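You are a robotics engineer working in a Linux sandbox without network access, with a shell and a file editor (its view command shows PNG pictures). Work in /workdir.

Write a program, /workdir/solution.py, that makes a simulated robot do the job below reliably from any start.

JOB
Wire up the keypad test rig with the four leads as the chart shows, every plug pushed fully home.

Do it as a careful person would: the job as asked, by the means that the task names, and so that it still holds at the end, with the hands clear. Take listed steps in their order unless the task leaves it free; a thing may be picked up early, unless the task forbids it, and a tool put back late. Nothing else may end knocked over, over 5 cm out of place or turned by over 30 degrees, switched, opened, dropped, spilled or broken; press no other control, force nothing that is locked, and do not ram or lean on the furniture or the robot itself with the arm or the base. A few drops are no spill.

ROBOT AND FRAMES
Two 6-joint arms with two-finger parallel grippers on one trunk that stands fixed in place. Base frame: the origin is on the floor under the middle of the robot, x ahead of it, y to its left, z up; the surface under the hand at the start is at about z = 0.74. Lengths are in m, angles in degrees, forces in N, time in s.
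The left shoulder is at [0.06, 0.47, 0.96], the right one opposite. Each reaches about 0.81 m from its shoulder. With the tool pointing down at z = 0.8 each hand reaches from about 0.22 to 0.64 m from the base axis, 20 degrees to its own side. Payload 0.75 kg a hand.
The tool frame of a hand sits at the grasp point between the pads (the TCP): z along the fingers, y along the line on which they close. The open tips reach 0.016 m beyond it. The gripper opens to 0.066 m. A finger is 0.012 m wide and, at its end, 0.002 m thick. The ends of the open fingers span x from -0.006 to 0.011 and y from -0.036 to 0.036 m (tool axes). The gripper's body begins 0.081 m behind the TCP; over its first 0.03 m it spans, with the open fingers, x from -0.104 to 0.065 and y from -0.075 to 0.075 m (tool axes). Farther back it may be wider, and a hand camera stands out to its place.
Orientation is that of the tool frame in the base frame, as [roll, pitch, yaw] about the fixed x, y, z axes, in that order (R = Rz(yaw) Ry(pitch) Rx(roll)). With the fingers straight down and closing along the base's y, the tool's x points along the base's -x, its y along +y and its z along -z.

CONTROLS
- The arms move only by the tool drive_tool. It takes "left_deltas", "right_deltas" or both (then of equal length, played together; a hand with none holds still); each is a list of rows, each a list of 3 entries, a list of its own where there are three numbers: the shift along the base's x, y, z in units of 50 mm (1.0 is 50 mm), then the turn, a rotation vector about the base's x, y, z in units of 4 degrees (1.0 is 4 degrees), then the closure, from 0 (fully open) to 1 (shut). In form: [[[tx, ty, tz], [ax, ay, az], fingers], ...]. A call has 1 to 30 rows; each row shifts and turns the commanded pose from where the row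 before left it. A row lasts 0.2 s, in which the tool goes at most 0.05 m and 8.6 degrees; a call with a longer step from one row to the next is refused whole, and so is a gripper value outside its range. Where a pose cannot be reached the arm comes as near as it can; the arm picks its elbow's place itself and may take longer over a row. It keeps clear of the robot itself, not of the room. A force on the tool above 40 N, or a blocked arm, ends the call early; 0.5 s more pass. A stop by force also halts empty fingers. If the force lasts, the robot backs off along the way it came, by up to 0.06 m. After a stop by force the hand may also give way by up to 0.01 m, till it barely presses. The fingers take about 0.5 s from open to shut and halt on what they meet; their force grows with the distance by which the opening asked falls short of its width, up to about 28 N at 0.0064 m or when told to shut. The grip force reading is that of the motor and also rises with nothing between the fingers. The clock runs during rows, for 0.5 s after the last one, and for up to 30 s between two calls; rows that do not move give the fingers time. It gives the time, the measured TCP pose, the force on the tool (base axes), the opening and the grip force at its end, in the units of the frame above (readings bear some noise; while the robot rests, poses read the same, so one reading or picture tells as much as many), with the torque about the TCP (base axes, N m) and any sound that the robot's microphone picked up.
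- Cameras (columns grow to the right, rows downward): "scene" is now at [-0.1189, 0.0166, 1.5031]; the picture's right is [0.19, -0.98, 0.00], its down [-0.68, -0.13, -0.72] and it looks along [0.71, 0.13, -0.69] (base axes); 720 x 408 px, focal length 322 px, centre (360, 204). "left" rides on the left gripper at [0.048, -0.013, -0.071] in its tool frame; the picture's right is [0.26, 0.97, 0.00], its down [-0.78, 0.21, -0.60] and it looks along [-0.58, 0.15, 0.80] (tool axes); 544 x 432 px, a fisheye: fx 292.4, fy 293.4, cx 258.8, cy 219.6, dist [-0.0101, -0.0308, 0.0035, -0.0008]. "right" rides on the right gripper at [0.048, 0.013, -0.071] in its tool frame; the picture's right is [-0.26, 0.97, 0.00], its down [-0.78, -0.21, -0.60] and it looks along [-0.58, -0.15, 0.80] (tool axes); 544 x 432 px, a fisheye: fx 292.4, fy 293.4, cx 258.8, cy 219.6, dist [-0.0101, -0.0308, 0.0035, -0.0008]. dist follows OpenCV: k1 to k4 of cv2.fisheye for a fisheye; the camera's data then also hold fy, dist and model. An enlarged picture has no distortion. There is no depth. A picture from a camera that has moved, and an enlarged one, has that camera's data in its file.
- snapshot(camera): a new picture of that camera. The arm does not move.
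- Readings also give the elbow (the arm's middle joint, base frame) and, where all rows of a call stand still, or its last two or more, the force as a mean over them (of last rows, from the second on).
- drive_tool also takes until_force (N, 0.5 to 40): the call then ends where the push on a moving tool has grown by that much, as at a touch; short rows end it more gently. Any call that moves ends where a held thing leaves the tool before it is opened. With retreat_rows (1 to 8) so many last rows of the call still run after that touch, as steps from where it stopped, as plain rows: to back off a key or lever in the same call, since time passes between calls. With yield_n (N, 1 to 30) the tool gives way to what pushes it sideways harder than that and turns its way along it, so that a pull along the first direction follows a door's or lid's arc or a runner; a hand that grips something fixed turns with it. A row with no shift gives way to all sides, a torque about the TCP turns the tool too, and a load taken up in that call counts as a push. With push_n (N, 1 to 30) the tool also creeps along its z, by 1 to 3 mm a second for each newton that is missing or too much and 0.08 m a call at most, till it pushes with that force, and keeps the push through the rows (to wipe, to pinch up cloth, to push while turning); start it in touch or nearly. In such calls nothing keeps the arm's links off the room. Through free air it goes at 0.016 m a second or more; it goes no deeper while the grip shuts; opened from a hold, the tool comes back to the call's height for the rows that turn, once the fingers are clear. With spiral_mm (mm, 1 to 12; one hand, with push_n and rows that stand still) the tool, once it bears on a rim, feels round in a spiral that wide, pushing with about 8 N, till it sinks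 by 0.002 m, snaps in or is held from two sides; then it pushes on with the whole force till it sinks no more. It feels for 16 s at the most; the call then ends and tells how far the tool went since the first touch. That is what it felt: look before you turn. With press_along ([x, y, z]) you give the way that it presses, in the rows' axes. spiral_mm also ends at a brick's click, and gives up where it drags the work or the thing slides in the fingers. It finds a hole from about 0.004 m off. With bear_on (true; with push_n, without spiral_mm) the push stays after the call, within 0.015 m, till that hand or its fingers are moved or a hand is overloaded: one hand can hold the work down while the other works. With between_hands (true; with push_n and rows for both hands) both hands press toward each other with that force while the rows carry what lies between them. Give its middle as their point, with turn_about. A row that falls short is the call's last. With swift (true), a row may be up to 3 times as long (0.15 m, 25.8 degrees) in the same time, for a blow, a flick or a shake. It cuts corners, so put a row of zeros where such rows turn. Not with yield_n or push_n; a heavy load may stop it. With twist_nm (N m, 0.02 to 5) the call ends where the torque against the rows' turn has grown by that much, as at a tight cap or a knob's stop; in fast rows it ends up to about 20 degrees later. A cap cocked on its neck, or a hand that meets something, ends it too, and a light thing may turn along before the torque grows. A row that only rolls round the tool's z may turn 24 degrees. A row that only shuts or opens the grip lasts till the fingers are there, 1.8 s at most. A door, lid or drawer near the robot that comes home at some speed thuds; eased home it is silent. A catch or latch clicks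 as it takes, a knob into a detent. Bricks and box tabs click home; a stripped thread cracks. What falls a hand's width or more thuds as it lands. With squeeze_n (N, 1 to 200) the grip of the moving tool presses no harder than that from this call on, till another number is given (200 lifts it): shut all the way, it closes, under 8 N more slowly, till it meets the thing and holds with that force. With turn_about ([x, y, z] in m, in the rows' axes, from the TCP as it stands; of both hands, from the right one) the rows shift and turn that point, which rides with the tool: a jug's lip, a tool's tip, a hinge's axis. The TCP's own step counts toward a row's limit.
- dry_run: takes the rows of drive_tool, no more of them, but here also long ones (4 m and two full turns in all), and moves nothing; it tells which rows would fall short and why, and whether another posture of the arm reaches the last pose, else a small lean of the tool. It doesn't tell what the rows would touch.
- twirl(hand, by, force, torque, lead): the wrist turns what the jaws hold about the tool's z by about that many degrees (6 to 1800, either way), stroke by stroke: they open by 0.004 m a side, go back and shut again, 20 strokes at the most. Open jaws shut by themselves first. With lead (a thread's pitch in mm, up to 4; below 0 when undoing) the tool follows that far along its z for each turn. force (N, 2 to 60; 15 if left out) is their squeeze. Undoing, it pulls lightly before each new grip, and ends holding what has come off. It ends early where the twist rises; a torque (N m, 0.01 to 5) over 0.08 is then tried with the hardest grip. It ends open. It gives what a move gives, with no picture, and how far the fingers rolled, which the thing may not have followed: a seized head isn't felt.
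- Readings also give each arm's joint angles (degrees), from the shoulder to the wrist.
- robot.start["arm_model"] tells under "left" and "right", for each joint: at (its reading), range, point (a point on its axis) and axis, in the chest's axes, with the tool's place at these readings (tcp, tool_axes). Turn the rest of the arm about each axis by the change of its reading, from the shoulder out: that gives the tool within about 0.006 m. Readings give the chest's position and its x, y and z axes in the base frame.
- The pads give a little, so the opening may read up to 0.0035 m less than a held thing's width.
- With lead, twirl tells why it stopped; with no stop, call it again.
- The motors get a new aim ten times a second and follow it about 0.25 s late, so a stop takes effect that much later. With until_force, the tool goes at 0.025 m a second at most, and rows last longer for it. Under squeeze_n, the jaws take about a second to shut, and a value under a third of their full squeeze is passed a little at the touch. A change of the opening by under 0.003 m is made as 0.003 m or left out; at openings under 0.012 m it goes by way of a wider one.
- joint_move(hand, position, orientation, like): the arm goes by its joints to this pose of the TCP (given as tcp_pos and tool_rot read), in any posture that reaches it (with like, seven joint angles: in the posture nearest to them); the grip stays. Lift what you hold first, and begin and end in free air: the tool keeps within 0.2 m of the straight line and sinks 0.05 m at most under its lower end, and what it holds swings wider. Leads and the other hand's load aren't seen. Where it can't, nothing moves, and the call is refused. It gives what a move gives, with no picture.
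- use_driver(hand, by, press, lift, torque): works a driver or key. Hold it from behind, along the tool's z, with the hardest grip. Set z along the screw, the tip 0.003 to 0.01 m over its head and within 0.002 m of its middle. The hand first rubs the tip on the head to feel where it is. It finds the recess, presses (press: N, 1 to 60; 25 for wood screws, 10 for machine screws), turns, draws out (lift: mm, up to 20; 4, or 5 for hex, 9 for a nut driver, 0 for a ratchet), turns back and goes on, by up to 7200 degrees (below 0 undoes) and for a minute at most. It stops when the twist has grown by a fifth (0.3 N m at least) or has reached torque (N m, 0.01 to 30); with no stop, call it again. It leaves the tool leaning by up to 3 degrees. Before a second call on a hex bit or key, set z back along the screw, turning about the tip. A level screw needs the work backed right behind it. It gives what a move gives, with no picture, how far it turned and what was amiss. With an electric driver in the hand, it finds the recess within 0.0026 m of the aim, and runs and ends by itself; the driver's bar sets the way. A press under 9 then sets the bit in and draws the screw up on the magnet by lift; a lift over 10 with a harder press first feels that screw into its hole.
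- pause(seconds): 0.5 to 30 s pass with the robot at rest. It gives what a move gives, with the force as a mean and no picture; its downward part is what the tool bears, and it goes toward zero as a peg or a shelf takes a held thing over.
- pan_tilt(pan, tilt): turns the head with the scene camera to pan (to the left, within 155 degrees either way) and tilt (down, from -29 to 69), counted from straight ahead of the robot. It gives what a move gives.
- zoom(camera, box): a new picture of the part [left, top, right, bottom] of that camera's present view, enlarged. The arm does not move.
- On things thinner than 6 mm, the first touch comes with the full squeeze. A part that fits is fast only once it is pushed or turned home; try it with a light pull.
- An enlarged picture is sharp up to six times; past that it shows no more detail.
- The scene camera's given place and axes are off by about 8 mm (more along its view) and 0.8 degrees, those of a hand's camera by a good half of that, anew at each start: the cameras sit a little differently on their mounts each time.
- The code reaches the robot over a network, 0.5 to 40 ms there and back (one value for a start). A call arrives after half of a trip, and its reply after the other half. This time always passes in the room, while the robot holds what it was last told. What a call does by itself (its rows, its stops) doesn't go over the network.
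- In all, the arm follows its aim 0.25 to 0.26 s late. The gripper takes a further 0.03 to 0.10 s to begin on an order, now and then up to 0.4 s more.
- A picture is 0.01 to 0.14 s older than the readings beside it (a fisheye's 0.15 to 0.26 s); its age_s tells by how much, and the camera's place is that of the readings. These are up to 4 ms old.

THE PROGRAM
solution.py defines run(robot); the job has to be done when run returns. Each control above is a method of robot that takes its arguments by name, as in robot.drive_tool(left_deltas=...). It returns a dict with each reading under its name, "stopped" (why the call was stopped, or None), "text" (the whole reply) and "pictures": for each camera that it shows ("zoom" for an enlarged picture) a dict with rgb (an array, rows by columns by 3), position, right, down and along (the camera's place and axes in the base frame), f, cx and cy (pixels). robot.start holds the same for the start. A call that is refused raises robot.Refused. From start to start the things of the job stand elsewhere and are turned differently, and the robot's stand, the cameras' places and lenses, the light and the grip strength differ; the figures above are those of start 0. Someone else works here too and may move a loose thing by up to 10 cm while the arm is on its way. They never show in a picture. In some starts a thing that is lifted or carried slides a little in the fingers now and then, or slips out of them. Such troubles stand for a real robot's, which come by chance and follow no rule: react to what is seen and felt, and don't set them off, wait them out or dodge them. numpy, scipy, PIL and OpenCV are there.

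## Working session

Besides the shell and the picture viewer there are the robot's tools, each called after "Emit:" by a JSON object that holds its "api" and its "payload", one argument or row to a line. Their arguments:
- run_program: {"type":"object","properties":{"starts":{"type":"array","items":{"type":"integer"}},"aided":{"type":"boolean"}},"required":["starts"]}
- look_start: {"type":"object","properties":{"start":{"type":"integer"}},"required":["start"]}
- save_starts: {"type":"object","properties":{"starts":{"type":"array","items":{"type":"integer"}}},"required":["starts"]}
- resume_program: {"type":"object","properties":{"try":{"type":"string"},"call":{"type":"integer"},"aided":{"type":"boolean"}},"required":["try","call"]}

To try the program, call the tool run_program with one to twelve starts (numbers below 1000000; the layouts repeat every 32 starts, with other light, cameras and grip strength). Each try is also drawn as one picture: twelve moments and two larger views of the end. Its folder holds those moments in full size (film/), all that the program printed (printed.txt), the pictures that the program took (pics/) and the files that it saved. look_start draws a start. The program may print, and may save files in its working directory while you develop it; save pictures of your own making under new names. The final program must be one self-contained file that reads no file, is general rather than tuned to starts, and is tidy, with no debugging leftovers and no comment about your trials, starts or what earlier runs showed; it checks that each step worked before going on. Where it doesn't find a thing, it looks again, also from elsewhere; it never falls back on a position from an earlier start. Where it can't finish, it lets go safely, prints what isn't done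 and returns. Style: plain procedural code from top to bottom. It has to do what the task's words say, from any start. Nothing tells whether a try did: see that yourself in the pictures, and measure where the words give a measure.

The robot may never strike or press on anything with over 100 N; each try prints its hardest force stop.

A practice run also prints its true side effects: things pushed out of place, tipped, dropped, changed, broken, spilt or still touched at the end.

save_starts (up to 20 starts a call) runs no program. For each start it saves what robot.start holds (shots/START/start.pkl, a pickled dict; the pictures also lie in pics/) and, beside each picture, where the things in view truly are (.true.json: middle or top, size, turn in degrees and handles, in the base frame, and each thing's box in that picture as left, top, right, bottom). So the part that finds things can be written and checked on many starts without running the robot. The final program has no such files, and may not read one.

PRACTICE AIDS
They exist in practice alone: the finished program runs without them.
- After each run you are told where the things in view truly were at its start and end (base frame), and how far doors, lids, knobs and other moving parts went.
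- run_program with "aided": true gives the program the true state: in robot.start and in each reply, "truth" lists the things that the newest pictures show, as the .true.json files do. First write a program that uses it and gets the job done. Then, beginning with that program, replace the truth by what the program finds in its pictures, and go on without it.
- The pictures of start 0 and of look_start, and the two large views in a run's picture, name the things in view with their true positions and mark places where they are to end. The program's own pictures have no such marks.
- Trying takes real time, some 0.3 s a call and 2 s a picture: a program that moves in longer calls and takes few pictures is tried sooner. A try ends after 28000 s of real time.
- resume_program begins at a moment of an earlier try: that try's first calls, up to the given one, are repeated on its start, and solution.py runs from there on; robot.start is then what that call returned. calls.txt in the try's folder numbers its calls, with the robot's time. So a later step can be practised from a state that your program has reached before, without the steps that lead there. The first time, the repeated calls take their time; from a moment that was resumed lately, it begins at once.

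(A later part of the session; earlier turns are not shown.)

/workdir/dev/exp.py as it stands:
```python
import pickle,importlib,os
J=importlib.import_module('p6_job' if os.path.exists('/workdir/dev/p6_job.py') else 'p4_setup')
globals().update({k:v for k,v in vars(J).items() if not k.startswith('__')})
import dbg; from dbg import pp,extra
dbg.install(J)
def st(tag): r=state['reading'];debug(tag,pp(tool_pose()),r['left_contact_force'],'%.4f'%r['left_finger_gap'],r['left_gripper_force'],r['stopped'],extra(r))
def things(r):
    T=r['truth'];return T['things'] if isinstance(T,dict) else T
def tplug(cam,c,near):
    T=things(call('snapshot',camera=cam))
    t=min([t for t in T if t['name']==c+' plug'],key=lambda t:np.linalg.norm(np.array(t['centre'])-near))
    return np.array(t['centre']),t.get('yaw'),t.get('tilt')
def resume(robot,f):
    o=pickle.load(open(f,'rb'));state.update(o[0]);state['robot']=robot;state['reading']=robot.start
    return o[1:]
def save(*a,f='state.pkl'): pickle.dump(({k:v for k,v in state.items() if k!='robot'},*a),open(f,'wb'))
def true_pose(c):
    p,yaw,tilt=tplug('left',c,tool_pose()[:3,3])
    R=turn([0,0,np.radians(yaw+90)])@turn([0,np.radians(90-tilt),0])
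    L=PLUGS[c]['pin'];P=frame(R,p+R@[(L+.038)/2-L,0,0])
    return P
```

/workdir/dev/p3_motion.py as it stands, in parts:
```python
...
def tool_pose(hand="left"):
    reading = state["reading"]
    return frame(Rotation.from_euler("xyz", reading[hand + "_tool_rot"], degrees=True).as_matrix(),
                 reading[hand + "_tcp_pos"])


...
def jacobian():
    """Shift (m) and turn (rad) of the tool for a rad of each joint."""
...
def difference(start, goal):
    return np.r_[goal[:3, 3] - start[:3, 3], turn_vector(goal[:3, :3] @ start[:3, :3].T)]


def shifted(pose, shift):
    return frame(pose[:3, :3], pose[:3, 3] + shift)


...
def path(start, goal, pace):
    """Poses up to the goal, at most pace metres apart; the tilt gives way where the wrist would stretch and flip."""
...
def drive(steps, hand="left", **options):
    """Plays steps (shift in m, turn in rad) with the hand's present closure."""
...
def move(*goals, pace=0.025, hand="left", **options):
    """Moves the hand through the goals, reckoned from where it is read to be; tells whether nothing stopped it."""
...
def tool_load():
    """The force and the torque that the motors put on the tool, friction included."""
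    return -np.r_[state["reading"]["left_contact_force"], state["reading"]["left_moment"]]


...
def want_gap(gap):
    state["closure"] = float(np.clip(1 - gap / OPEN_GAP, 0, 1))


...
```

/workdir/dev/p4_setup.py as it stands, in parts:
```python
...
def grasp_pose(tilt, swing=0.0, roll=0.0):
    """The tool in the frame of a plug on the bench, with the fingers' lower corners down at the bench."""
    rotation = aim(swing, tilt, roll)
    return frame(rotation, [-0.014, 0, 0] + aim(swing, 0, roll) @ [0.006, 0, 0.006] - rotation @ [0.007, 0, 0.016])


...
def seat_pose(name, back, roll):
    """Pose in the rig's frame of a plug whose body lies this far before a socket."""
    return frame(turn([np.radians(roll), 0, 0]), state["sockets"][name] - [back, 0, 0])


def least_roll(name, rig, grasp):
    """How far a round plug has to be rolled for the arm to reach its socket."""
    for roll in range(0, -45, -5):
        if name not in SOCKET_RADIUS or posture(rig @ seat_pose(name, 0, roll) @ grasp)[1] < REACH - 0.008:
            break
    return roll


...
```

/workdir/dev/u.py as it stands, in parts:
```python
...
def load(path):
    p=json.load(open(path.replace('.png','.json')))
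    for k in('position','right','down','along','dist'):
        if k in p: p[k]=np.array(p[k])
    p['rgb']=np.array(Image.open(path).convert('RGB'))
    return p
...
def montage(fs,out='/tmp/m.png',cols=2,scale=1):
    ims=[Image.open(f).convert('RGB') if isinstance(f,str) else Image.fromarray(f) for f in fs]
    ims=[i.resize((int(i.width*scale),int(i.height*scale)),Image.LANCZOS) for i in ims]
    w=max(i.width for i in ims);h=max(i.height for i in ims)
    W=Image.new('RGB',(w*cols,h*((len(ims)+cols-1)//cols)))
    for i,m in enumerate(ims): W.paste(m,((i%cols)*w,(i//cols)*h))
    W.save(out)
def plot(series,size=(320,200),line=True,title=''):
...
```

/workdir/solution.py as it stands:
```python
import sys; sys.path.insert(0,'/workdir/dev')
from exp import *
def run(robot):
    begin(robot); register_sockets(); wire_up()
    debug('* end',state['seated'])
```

```bash
cd /workdir; grep -e '\*' -e push -e STOP -e reg runs/028_start3/log.txt | awk '$1<700' | sed "s/\['stops so far[^]]*\]//; s/\['left hand out[^]]*\]/OOR/" | cut -c1-150 | head -120
```

```text
  13.9 #001 reg A 0 30 [478.19 503.97 794.49] [-1.04 -3.45  4.29] [7.5, 14.9]
  15.5 #002 reg A 0 19 [477.7  501.15 792.57] [-1.19 -4.38  5.14] [9.7, 9.0]
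  17.4 #003 reg C 0 54 [474.24 384.42 792.51] [-4.03 -2.51  3.45] [-36.4, 14.8]
  18.8 #004 reg C 0 50 [474.48 385.87 790.94] [-3.72 -2.45  3.21] [-21.4, 10.7]
  20.4 #005 reg TRIG 0 43 [473.11 331.96 791.26] [-4.04 -1.97  3.08] [-27.3, 17.8]
  21.8 #006 reg TRIG 0 41 [472.44 331.93 789.65] [-4.1  -1.75  2.96] [-27.7, 15.8]
  23.6 #007 reg ROWS 0 36 [467.03 232.71 788.02] [-5.02 -0.7   2.1 ] [-46.8, 24.2]
  25.0 #008 reg ROWS 0 41 [466.25 233.45 786.03] [-5.06 -0.27  2.46] [-48.9, 19.5]
  26.7 #009 reg COLS 0 67 [466.12 181.84 787.08] [-4.96  0.05  2.77] [-39.1, 29.0]
  28.1 #010 reg COLS 0 63 [466.2  181.11 786.62] [-5.05 -0.11  2.4 ] [-40.8, 26.2]
  29.7 #011 reg START 0 75 [465.8  128.61 787.03] [-5.06 -0.05  2.38] [-36.1, 34.1]
  31.2 #012 reg START 0 71 [466.34 129.14 786.97] [-5.14 -0.13  2.28] [-36.7, 31.4]
  32.8 #013 reg LAMP 0 54 [465.68  77.18 786.74] [-4.89  0.14  2.62] [-32.8, 40.4]
  34.2 #014 reg LAMP 0 54 [466.43  77.4  786.54] [-5.06  0.07  2.34] [-32.0, 38.0]
  36.2 #015 reg 5 V 0 35 [466.22 -14.99 787.79] [-4.95 -0.06  2.39] [-27.5, 54.4]
  37.6 #016 reg 5 V 0 35 [466.98 -13.55 787.35] [-5.02 -0.53  2.35] [-27.4, 51.4]
  43.6  * step green plug TRIG
  87.9    push 3 [ 7.06 -0.03 -0.62] [-8.8  2.5  5.5] [-0.06, -0.05, 0.05] [] TRUE [ 3.48  0.    0.09  0.   88.  ]
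  90.5    push 6 [12.53  0.04 -1.96] [-11.7   2.    4.5] [-0.13, 0.03, 0.18] [] TRUE [ 8.5   0.    0.45  0.   91.  ]
  93.1    push 8 [13.34  0.09 -2.62] [-16.3   2.2   5.6] [-0.19, 0.02, 0.06] [] TRUE [ 9.48  0.   -0.09  0.   92.  ]
  95.7    push 10 [13.75  0.33 -2.71] [-18.3   3.6   7.6] [-0.06, 0.19, 0.13] [] TRUE [ 9.48  0.   -0.09  0.   92.  ]
  98.3    push 12 [17.91  0.22 -2.1 ] [-18.4   1.1   6.9] [0.15, 0.5, 0.21] ['heard: snap'] TRUE [13.48  0.   -0.09  0.   92.  ]
 105.5  * pushed TRIG True 17.91 [-3.4 -3.3  3.8] TRUE [13.48 -0.45 -0.09 -1.   92.  ]
 111.6  * step green plug START
 151.3    push 3 [ 5.68 -0.37 -0.14] [-12.2  10.6   5.1] [-0.04, -0.14, 0.11] [] TRUE [ 2.46 -0.45 -0.36 -1.   87.  ]
 153.9    push 6 [10.19 -0.    0.11] [-13.1   8.3   5.3] [0.02, -0.08, 0.05] [] TRUE [ 7.48  0.    0.09  0.   88.  ]
 156.5    push 8 [10.47  0.04  0.17] [-15.2   9.6   5.1] [-0.06, -0.09, 0.09] [] TRUE [ 7.48 -1.    0.09  0.   88.  ]
 159.1    push 10 [11.2   0.24  0.15] [-17.5   8.    3.7] [-0.02, -0.03, 0.03] [] TRUE [ 8.48 -0.55  0.09  1.   88.  ]
 161.7    push 12 [11.67  0.4   0.15] [-22.9  11.6   6.4] [0.16, 0.0, 0.19] [] TRUE [ 8.48 -1.    0.09  0.   88.  ]
 164.3    push 13 [12.35  0.45  0.11] [-13.1  -1.    4.1] [0.4, 0.31, 0.36] [] TRUE [ 8.48 -0.55  0.09  1.   88.  ]
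 166.8    push 14 [13.38  0.97 -0.36] [-31.9  14.8   7. ] [-0.04, 0.02, 0.07] [] TRUE [ 9.48 -0.55  0.09  1.   88.  ]
 169.4    push 14 [18.28  0.75 -0.72] [-11.8  -4.8   4.5] [0.37, 0.49, 0.36] ['heard: snap'] TRUE [13.5  0.   0.   0.  90. ]
 170.8  STOP stopped in row 4 (left hand): the force on the tool passed its limit at 40 N (the readings are from after the stop); the commanded pose i
 170.8  * pushed START True 18.28 [ 2.9 -3.8  0.3] TRUE [13.5  0.   0.   0.  90. ]
 177.6  * step red plug LAMP
 225.8    push 3 [ 3.31 -0.05 -0.25] [-14.8  12.4   6.3] [-0.04, -0.13, 0.1]  TRUE [ 0.47 -0.   -0.26  0.   87.  ]
 228.4    push 6 [ 5.9  -0.19 -1.45] [-5.5 -1.3  4. ] [0.34, 0.2, 0.28]  TRUE [ 2.49  0.42  0.42  1.   91.  ]
 231.0    push 8 [ 8.91  0.39 -2.55] [-23.3  17.3   6.9] [-0.06, -0.02, 0.16]  TRUE [ 5.48  0.42 -0.16  1.   92.  ]
 233.6    push 10 [ 9.78  0.36 -3.59] [-11.4  -2.6   3.9] [0.37, 0.5, 0.36]  TRUE [ 5.41  0.42  0.09  1.   95.  ]
 236.2    push 12 [11.55  1.07 -4.45] [-31.5  18.7   6.1] [-0.01, 0.07, 0.14]  TRUE [ 5.36  0.42  0.51  1.   96.  ]
 238.8    push 13 [13.74  1.01 -5.27] [-11.3  -7.    2.7] [0.46, 0.56, 0.31]  TRUE [ 5.32  0.42 -0.08  1.   97.  ]
 241.4    push 14 [19.5   1.31 -5.85] [-29.9  13.7   4.7] [0.12, 0.17, 0.07]  TRUE [ 5.32  0.42 -0.08  1.   97.  ]
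 243.6  STOP stopped in row 9 (left hand): the force on the tool passed its limit at 40 N (the readings are from after the stop); the commanded pose i
 243.6    push 14 [22.06 -0.59 -6.6 ] [ 3.6 -5.8  2.8] [0.13, 0.19, 0.03]  TRUE [ 5.32 -0.   -0.08  0.   97.  ]
 245.2  * pushed LAMP False 22.06 [ 2.2 -2.4  0.1] TRUE [ 5.32 -0.   -0.08  0.   97.  ]
 265.5    push 3 [ 2.27 -0.74 -1.45] [-20.5  16.6   6.3] [-0.21, -0.71, 0.37]  TRUE [-2.59 -1.42  0.91 -1.   85.  ]
 268.0    push 6 [ 3.03 -2.15 -2.1 ] [-1.6 -6.9  4.3] [0.27, -0.3, 0.5]  TRUE [-1.56 -3.42  0.33 -1.   86.  ]
 270.6    push 8 [ 3.25 -2.33 -1.98] [-29.4  17.    6.7] [-0.39, -1.02, 0.83]  TRUE [-1.56 -3.42  0.33 -1.   86.  ]
 276.6  * pushed LAMP False 3.25 [ 0.3 -2.7  2.2] TRUE [-1.56 -1.42 -0.67 -1.   86.  ]
 294.3    push 3 [ 3.71 -1.7  -2.61] [-14.5  10.3   1.9] [-0.14, -0.33, 0.22]  TRUE [-0.54 -2.42 -1.26 -1.   87.  ]
 296.9    push 6 [ 3.83 -2.18 -6.74] [ 1.3 -8.5 -1.3] [0.22, 0.11, 0.05]  TRUE [-0.51 -3.   -4.84  0.   88.  ]
 299.4    push 8 [  3.98  -3.49 -10.39] [-24.3  14.    0.6] [-0.09, -0.02, 0.03]  TRUE [-0.51 -5.42 -8.42 -1.   89.  ]
 303.0  * pushed LAMP False 3.98 [-4.5 -1.   1.9] TRUE [-0.51 -4.42 -9.42 -1.   89.  ]
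 319.1    push 3 [ 2.4  -0.66 -0.32] [-15.3  12.2   4.8] [-0.16, -0.42, 0.28]  TRUE [-2.56 -1.42  1.33 -1.   86.  ]
 321.7    push 6 [ 3.24 -1.37 -0.13] [-1.4 -6.4  0.4] [0.15, -0.16, 0.47]  TRUE [-1.54 -2.42  0.74 -1.   87.  ]
 324.3    push 8 [ 3.88 -1.25 -0.12] [-28.1  17.5   6. ] [-0.38, -0.98, 0.73]  TRUE [-0.54 -3.42  0.74 -1.   87.  ]
 329.1  * pushed LAMP False 3.88 [-0.8 -3.2  1.7] TRUE [-0.54 -1.42  0.74 -1.   87.  ]
 350.7    push 3 [ 2.82 -1.85 -2.16] [ 1.5 -4.3  0.8] [0.14, -0.1, 0.27]  TRUE [-1.56 -3.42 -1.67 -1.   86.  ]
 353.3    push 6 [ 3.74 -2.36 -2.9 ] [-16.2   8.3   5.1] [-0.19, -0.81, 0.41]  TRUE [-1.54 -3.42 -2.26 -1.   87.  ]
 355.7  STOP stopped in row 9 (left hand): the force on the tool passed its limit at 40 N (the readings are from after the stop); the commanded pose i
 355.7    push 8 [ 3.2  -3.31 -4.59] [ 6.8 -7.1 -2. ] [0.03, 0.14, 0.0]  TRUE [-1.53 -4.   -3.26  0.   87.  ]
 357.1  * pushed LAMP False 3.20 [-5.   3.6 -1.6] TRUE [-0.53 -4.   -3.26  0.   87.  ]
 369.8  * FAILED
 372.9  * step yellow plug ROWS
 413.8    push 3 [ 6.17  0.14 -0.77] [-9.5  4.4  3.8] [-0.04, -0.07, 0.08]  TRUE [ 3.   -0.45  0.   -1.   90.  ]
 416.4    push 6 [ 9.77 -0.02 -0.43] [-12.    3.8   3.3] [-0.05, -0.06, 0.05]  TRUE [ 7.   -0.45  0.   -1.   90.  ]
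 419.0    push 8 [11.28  0.19 -0.62] [-19.9   6.7   5.5] [-0.02, 0.02, 0.05]  TRUE [ 8.  0.  0.  0. 90.]
 421.6    push 10 [11.85  0.28 -0.3 ] [-17.4   4.6   3. ] [0.01, -0.02, 0.1]  TRUE [ 8.  0.  0.  0. 90.]
 424.1    push 12 [16.6   0.24 -0.21] [-19.3   5.3   5.1] [0.03, 0.06, 0.16] ['heard: snap'] TRUE [13.  0.  0.  0. 90.]
 431.2  * pushed ROWS True 16.60 [-6.  -0.2 -0.2] TRUE [13.  0.  0.  0. 90.]
 437.6  * step yellow cable (array([-60.47,  61.33]), array([-160., -100.]))
 467.4  * step yellow cable (array([-88.97, -17.79]), array([-160.,  220.]))
 499.1  * step blue plug COLS
 541.9    push 3 [ 4.55 -0.08  0.17] [-8.4  4.1  4.8] [-0.05, -0.03, 0.06]  TRUE [ 2.99 -0.44  0.45 -1.   91.  ]
 544.5    push 6 [ 8.46 -0.16  0.12] [-11.4   5.4   8.1] [0.03, 0.11, 0.13]  TRUE [ 7.    0.   -0.55  0.   91.  ]
 547.1    push 8 [9.25 0.04 0.18] [-16.5   7.5   6.1] [0.23, 0.03, 0.27]  TRUE [ 7.    0.   -0.55  0.   91.  ]
 549.7    push 10 [9.96 0.14 0.21] [-17.4   6.6   4.2] [0.08, 0.09, 0.13]  TRUE [ 7.98  0.   -0.11  0.   92.  ]
 552.3    push 12 [10.34  0.3   0.26] [-22.6   9.5   6.4] [0.2, 0.16, 0.2]  TRUE [ 8.    0.   -0.55  0.   91.  ]
 554.8    push 13 [10.68  0.61  0.25] [-22.6   9.2   7. ] [0.09, 0.2, 0.06]  TRUE [ 9.    0.   -0.55  0.   91.  ]
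 557.4    push 14 [14.5   0.53  0.6 ] [-21.7   8.1   4.8] [0.28, 0.28, 0.19] ['heard: snap'] TRUE [11.98  0.44 -0.11  1.   92.  ]
 564.4  * pushed COLS True 14.50 [-4.6 -3.4 -0.1] TRUE [13.    0.    0.45  0.   91.  ]
 570.9  * step blue cable (array([-215.18,  226.8 ]), array([-100.,  400.]))
 605.0  * step yellow plug C
 641.1    push 3 [ 6.09  0.13 -1.67] [-10.6   0.9   5.3] [-0.06, -0.04, 0.05]  TRUE [-47.99   0.44  -0.45 179.    89.  ]
 643.6    push 6 [ 9.97  0.3  -1.34] [-14.9   0.4   3.6] [-0.03, -0.15, 0.07]  TRUE [-44.     0.45   0.   179.    90.  ]
 646.2    push 8 [11.18  0.67 -1.75] [-19.6   1.4   6.5] [-0.04, -0.08, 0.03]  TRUE [-43.     0.45   0.   179.    90.  ]
 648.8    push 10 [13.74  0.58 -1.45] [-17.    1.5   1.4] [-0.05, 0.08, 0.03]  TRUE [-40.     0.45   0.   179.    90.  ]
 651.4    push 12 [15.69  0.76 -1.61] [-28.3   1.3   6.3] [-0.06, -0.1, 0.14] ['heard: snap'] TRUE [-38.     0.45   0.   179.    90.  ]
 657.5  * pushed C True 15.69 [-3.4 -2.7  3.1] TRUE [-38.     0.45   0.   179.    90.  ]
 663.5  * step blue cable (array([-214.57,  244.41]), array([-160.,  440.]))
 697.3  * step red cable (array([-193.65,   87.2 ]), array([-220.,  220.]))
```

```bash
cd /workdir; ls dev/old; grep -l spiral dev/old/* dev/*.py runs/*/calls.txt runs/*/solution.py 2>/dev/null | head; ls runs | tr '\n' ' '; ls runs/028_start0 | grep -v '^[dkms][0-9]' ; for s in 0 3; do stat -c '%y %n' runs/028_start$s/d001.jpg runs/028_start$s/log.txt; ls runs/028_start$s/pics | wc -l; done; cat dev/kin.py; head -5 runs/028_start0/calls.txt; du -sh runs; df -h /workdir | tail -1
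```

```text
dbg.py
exp.py
p1_vision.py
p2_rig.py
p2b_bench.py
p3_motion.py
p4_job.py
runs/012_start0/solution.py
runs/015_start0/solution.py
002_start1 003_start0 004_start0 005_start0 006_start0 006_start10 006_start7 007_start10 008_start10 009_start0 009_start12 009_start2 009_start8 010_start0 011_start0 012_start0 013_start0 014_start0 015_start0 016_start0 016_start3 017_start0 018_start0 019_start0 020_start0 020_start1 020_start10 020_start12 020_start13 020_start14 020_start15 020_start2 020_start3 020_start4 020_start7 020_start8 021_start14 022_start0 022_start3 023_start0 024_start0 025_start0 026_start0 027_start0 028_start0 028_start3 calls.txt
film
film.png
log.txt
pics
printed.txt
solution.py
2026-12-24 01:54:38.434287311 +0000 runs/028_start0/d001.jpg
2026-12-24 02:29:31.406185279 +0000 runs/028_start0/log.txt
754
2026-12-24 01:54:46.562287699 +0000 runs/028_start3/d001.jpg
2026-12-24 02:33:41.699943795 +0000 runs/028_start3/log.txt
742
import pickle,numpy as np
from scipy.spatial.transform import Rotation as Ro
S=pickle.load(open('/workdir/shots/0/start.pkl','rb'))
IDX=[0,1,3,4,5,6]
def fk(hand,q,full=False):
    m=S['arm_model'][hand]
    R=np.eye(3);t=np.zeros(3);ax=[];pt=[]
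    for i in IDX:
        a=np.array(m['axis'][i]);a=a/np.linalg.norm(a);p=np.array(m['point'][i])
        ax.append(R@a);pt.append(R@p+t+[0,0,.96])
        Ri=Ro.from_rotvec(a*np.radians(q[i]-m['at'][i])).as_matrix()
        t=t+R@(p-Ri@p);R=R@Ri
    P=R@np.array(m['tcp'])+t+[0,0,.96];T=R@np.array(m['tool_axes']).T
    if full: return P,T,np.array(ax),np.array(pt)
    return P,T
def ik(hand,P,T,q0=None):
    m=S['arm_model'][hand]
    q=np.array(m['at'] if q0 is None else q0,float)
    rng=np.array(m['range'])
    for it in range(100):
        p,R,ax,pt=fk(hand,q,True)
        e=np.r_[P-p,0.2*Ro.from_matrix(T@R.T).as_rotvec()]
        if np.linalg.norm(e)<2e-4: return q,True
        J=np.r_[np.cross(ax,p-pt).T,0.2*ax.T]
        d=J.T@np.linalg.solve(J@J.T+1e-4*np.eye(6),e)
        d*=min(1,0.3/np.abs(d).max())
        q[IDX]+=np.degrees(d);q=np.clip(q,rng[:,0],rng[:,1])
    return q,False
def tool(yaw,tilt,roll=0):
    # plug axis heading yaw (0=+x); tilt of fingers toward plug tip
    R0=np.array([[-1,0,0],[0,1,0],[0,0,-1.]])
    return Ro.from_euler('z',yaw,degrees=True).as_matrix()@Ro.from_euler('x',roll,degrees=True).as_matrix()@Ro.from_euler('y',-tilt,degrees=True).as_matrix()@R0
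if __name__=='__main__':
    np.set_printoptions(precision=1,suppress=True,linewidth=200)
    print(tool(0,30)[:,2])
    for tilt in (0,15,30,45):
        print('tilt',tilt)
        for y in (.45,.39,.29,.236,.14,.088,.036,-.018,-.06,-.11,-.16):
            print(y,*[ (q if ok else '-') for q,ok in [ik(h,np.array([.53,y,.78]),tool(0,tilt)) for h in('left','right')]])
    for tilt in (0,15,30,45):
      for yaw,ys in ((90,(.15,.2,.3,.4,.55)),(-90,(.1,.05,0,-.05,-.1,-.15,-.2,-.3))):
        print('pick tilt',tilt,'yaw',yaw,ys)
        for x in (.22,.3,.4,.5):
            print(x,*[''.join((h[0]+'%3d'%q[3] if ok else '   .') for h in('left','right') for q,ok in [ik(h,np.array([x,y,.746]),tool(yaw,tilt))])+' |' for y in ys])
1 3.8 s drive_tool
2 6.5 s drive_tool
3 6.5 s zoom
4 8.5 s drive_tool
5 9.6 s pan_tilt
1.9G	runs
/dev/vda        252G  3.3G   78G   4% /
```

```bash
cd /workdir; cat runs/012_start0/solution.py; cut -c1-200 runs/012_start0/printed.txt | tail -25; echo ----; cat runs/015_start0/solution.py;  cut -c1-200 runs/015_start0/printed.txt | tail -25; ls runs/028_start0/pics | sed 's/[0-9]*_//' | sort | uniq -c; ls runs/028_start0/pics | head -20
```

```text
import sys; sys.path.insert(0,'/workdir/dev')
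from exp import *
def run(robot):
    rig,held=resume(robot,'/workdir/runs/010_start0/state.pkl')
    h='left';c='blue'
    def tr(): t=tplug(h,c,tool_pose(h)[:3,3]);print('   true',t[0]*1000,t[1:]);return t
    def servo(goal,n=4):
        for i in range(n):
            p,yaw,tilt=tr()
            P=tool_pose(h)@held
            N=frame(turn([0,0,np.radians(-90-yaw)])@P[:3,:3],P[:3,3]+goal-p)
            move(h,N@inverse(held),pace=.01);st(h,'servo')
    servo(np.array([.485,.392,.781]),3);tr()
    see_plug(h,c,tool_pose(h)@held,.035,[.06,.06,.05,.005,.002,.005],False)
    drive(h,[([.002,0,0],[0,0,0])]*12,until_force=8);st(h,'touch');tr()
    see_plug(h,c,tool_pose(h)@held,.035,[.06,.06,.05,.005,.002,.005],False)
    drive(h,rest(5),push_n=25,spiral_mm=4,press_along=[1,0,0]);st(h,'spiral');tr()
    see_plug(h,c,tool_pose(h)@held,.035,[.06,.06,.05,.005,.002,.005],False)
    print(state['reading']['text'][-600:])
    move('right',frame(aim(0,0),[.28,-.1,1.0]),frame(aim(40,60),[.40,.04,.86]))
    close_up('right',apply(inverse(hand_camera('right'))@rig,state['sockets']['A']+[-.02,0,0]),.06)
   true [467. 398. 782.] (-86.0, 85)
  34.7  servo [480.7 383.4 793.8] mm [-179.2   23.5  175.9] deg [-8.9, 0.8, 1.8] 0.0150 27.80 None []
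   true [486. 391. 780.] (-90.0, 86)
  35.6  servo [481.2 383.8 793.8] mm [-179.2   23.5  175.9] deg [-3.0, -0.4, -0.8] 0.0150 28.20 None []
   true [486. 392. 780.] (-90.0, 86)
  36.5  servo [481.  384.  794.1] mm [-179.2   23.4  175.9] deg [0.1, -1.5, -2.7] 0.0150 28.10 None []
   true [486. 392. 780.] (-90.0, 86)
  36.5 #001 plug blue 0.81
  38.0  touch [484.4 384.6 795.1] mm [-179.3   23.5  175.8] deg [6.2, -1.0, 0.2] 0.0150 27.60 stopped in row 4 (left hand): the force on the tool changed by as much as was asked; the commanded pose no
   true [489. 393. 782.] (-90.0, 86)
  38.0 #002 plug blue 0.81
  50.1  spiral [496.6 385.7 792.3] mm [180.   17.6 175.7] deg [0.9, -0.4, -0.3] 0.0150 27.80 stopped in row 5 (left hand): the force on the tool passed its limit at 40 N (the readings are from after t
   true [500. 392. 779.] (-90.0, 79)
  50.1 #003 plug blue 0.83
p: 0.04
right_gripper_force: 0.0
right_joint angles: [23.5, -25.9, 0.0, 125.0, 0.9, 80.5, 23.5]
right_elbow: [-0.011, -0.501, 1.2562]
left joints allow a turn about the tool's z of: [190.0, -160.0]
the left tool went since the first touch: [0.0012, 0.0001, 0.0006]
chest position: [0.0001, 0.0001, 0.96]
chest axes: [[1.0, -0.0001, 0.0], [0.0001, 1.0, 0.0], [0.0, 0.0, 1.0]]
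head pan, tilt: [12.0, 46.0]
stops so far: 1, the hardest at 40 N
stopped in row 5 (left hand): the force on the tool passed its limit at 40 N (the readings are from after the stop); the commanded pose is now the measured one
----
import sys; sys.path.insert(0,'/workdir/dev')
from exp import *
def run(robot):
    rig,held=resume(robot,'/workdir/runs/013_start0/state.pkl')
    h='left';c='blue'
    T=true_pose(h,c)
    W=tool_pose(h)@held@inverse(T)   # true -> read
    sock=np.array([.5255,.3932,.7852])
    def tip(): return (apply(inverse(W)@tool_pose(h)@held,[.013,0,0])-sock)*1000
    def go(p,**k): move(h,W@frame(np.eye(3),sock+p-[.013,0,0])@inverse(held),**k)
    for dy,dz in ((2.5,0),(-2.5,0),(0,4),(0,-4),(4,3),(-4,-3),(0,0)):
        o=np.array([0,dy,dz])/1000
        print('== offset',dy,dz)
        go(o+[-.03,0,0],pace=.01)
        for b in (.02,.012,.007,.004): go(o+[-b,0,0],pace=.004);print('  read tip',tip())
        true_pose(h,c)
        drive(h,rest(12),push_n=5,press_along=[1,0,0]);st(h,'push');print('  read tip',tip());T=true_pose(h,c)
        t=state['reading']['t']
        drive(h,rest(3),push_n=10,press_along=[1,0,0],spiral_mm=5);st(h,'spiral %.1f'%(state['reading']['t']-t));print('  read tip',tip());true_pose(h,c)
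        P=tool_pose(h);move(h,shifted(P,[-.03,0,0]),pace=.005)
   true tip [522.89 393.76 800.39] yaw -1.0 tilt 147
== offset -4 -3
  read tip [-24.7   -6.88   0.99]
  read tip [-11.83  -5.98  -3.79]
  read tip [-7.13 -3.95 -2.45]
  read tip [-4.19 -2.73 -4.2 ]
   true tip [498.97 390.   803.52] yaw 0.0 tilt 152
 173.9  push [514.3 378.6 792.1] mm [179.7  27.  175.7] deg [-18.7, 2.7, 6.4] 0.0150 27.60 None []
  read tip [19.87 -1.97 -8.07]
   true tip [522.36 388.   800.3 ] yaw 0.0 tilt 151
 183.5  spiral 9.6 [515.9 379.  790. ] mm [178.7  23.4 175.5] deg [-1.4, 0.6, 0.4] 0.0150 28.40 stopped in row 3 (left hand): it sank and bears again, or is held from two sides; the commanded pose is 
  read tip [ 20.6   -1.14 -12.22]
   true tip [522.58 387.   798.72] yaw 0.0 tilt 153
== offset 0 0
  read tip [-25.46  -3.53   2.08]
  read tip [-11.73  -0.2    1.62]
  read tip [-7.83  1.04 -1.01]
  read tip [-3.74 -0.22  0.08]
   true tip [496.55 392.   808.64] yaw 0.0 tilt 158
 195.1  push [515.6 380.8 796.4] mm [179.9  27.  175.8] deg [-19.2, 2.7, 8.3] 0.0150 27.90 None []
  read tip [21.13  0.29 -3.8 ]
   true tip [520.96 390.   805.47] yaw 0.0 tilt 157
 211.8  spiral 16.7 [517.3 381.4 802.4] mm [178.3  21.3 175.8] deg [-17.5, -2.2, -15.9] 0.0150 27.60 None ['the left tool went since the first touch: [0.0012, -0.0015, 0.0056]']
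  read tip [21.6  1.7 -1. ]
   true tip [522.18 388.   810.92] yaw 0.0 tilt 154
    131 left.json
    131 left.png
      1 right.json
      1 right.png
      2 scene.json
      2 scene.png
    243 zoom.json
    243 zoom.png
000_left.json
000_left.png
000_right.json
000_right.png
000_scene.json
000_scene.png
004_zoom.json
004_zoom.png
007_scene.json
007_scene.png
008_zoom.json
008_zoom.png
009_zoom.json
009_zoom.png
010_zoom.json
010_zoom.png
011_zoom.json
011_zoom.png
013_zoom.json
013_zoom.png
```

```bash
cd /workdir; cat > solution.py <<'E'
import sys; sys.path.insert(0,'/workdir/dev')
from exp import *
def run(robot):
    resume(robot,'/workdir/runs/028_start0/s017.pkl')
    want_gap(0)
    D=[]
    move(shifted(tool_pose(),[0,0,0]))
    for name in ('TRIG','LAMP'):
        rig=state['local'][name];g=grasp_pose(26)
        goal=rig@seat_pose(name,.04,least_roll(name,rig,g))@g
        move(shifted(goal,[-.03,0,.06]),shifted(goal,[-.03,0,0]));move(goal,pace=.006)
        for j in range(6):
            M=jacobian();size=.0004/max(np.linalg.norm(M[:3,j]),.06)
            for sign,n in ((1,16),(-1,26),(1,10)):
                for i in range(n):
                    M=jacobian();r=drive([M[:,j]*size*sign])
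                    D.append((name,j,sign*size,tool_pose(),tool_load(),M))
    pickle.dump(D,open('D.pkl','wb'))
E
```

```text
(no output)
```

Emit:
{"api": "resume_program", "payload": {
  "try": "runs/028_start0",
  "call": 46
}}

```text
start 0: the program ran to its end; ended at 502 s after 629 calls; force stops 0; side effects: none; picture: runs/029_start0/film.png
truly, at the start (base frame, m): red lead middle [0.485, 0.048, 0.743]; red plug middle [0.476, 0.23, 0.746], turned 3.0 degrees; red plug middle [0.493, -0.133, 0.746], turned -177.0 degrees; yellow lead middle [0.424, 0.209, 0.743]; yellow plug middle [0.448, 0.446, 0.746], turned -6.0 degrees; yellow plug middle [0.4, -0.028, 0.746], turned 175.0 degrees; green lead middle [0.333, 0.155, 0.743]; green plug middle [0.33, 0.394, 0.746], turned 1.0 degrees; green plug middle [0.336, -0.084, 0.746], turned -179.0 degrees; blue lead middle [0.388, 0.122, 0.742]; blue plug middle [0.386, 0.395, 0.746], turned 0.0 degrees; blue plug middle [0.39, -0.151, 0.746], turned -179.0 degrees
truly, at the end (base frame, m): red lead middle [0.485, 0.048, 0.743]; red plug middle [0.476, 0.23, 0.746], turned 3.0 degrees; red plug middle [0.493, -0.133, 0.746], turned -177.0 degrees; yellow lead middle [0.424, 0.209, 0.743]; yellow plug middle [0.448, 0.446, 0.746], turned -6.0 degrees; yellow plug middle [0.4, -0.028, 0.746], turned 175.0 degrees; green lead middle [0.333, 0.155, 0.743]; green plug middle [0.33, 0.394, 0.746], turned 1.0 degrees; green plug middle [0.336, -0.084, 0.746], turned -179.0 degrees; blue lead middle [0.388, 0.122, 0.742]; blue plug middle [0.386, 0.395, 0.746], turned 0.0 degrees; blue plug middle [0.39, -0.151, 0.746], turned -179.0 degrees; top frame middle [0.46, -0.442, 0.761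], turned -90.0 degrees; green membrane middle [0.46, -0.53, 0.757], turned -90.0 degrees; parts rest middle [0.46, -0.53, 0.748], turned -90.0 degrees; wiring chart middle [0.811, 0.099, 0.99], turned -90.0 degrees
```

```bash
cd /workdir/dev; cat > /tmp/a.py <<'E'
import pickle,numpy as np,sys
sys.path.insert(0,'/workdir/dev')
from u import *
from p3_motion import difference
D=pickle.load(open('/workdir/runs/029_start0/D.pkl','rb'))
ims=[]
for name in('TRIG','LAMP'):
  for j in range(6):
    R=[d for d in D if d[0]==name and d[1]==j]
    M=R[0][5];lev=max(np.linalg.norm(M[:3,j]),.06)
    cmd=np.cumsum([d[2] for d in R])*lev*1000
    W=np.r_[1,1,1,.05,.05,.05]
    q=np.array([(M[:,j]*W)@(difference(R[0][3],d[3])*W)/((M[:,j]*W)@(M[:,j]*W)) for d in R])*lev*1000
    res=np.array([np.linalg.norm(difference(R[0][3],d[3])[:3]-M[:3,j]*x/lev/1000) for d,x in zip(R,q)])*1000
    tau=np.array([d[5][:,j]@d[4] for d in R])
    ims+=[plot([(cmd,q),(cmd,res)],title='%s j%d lev %.2f'%(name,j,lev)),plot([(np.arange(len(tau)),tau)],title='tau')]
montage(ims,cols=4)
E
python /tmp/a.py
```

```text
(no output)
```

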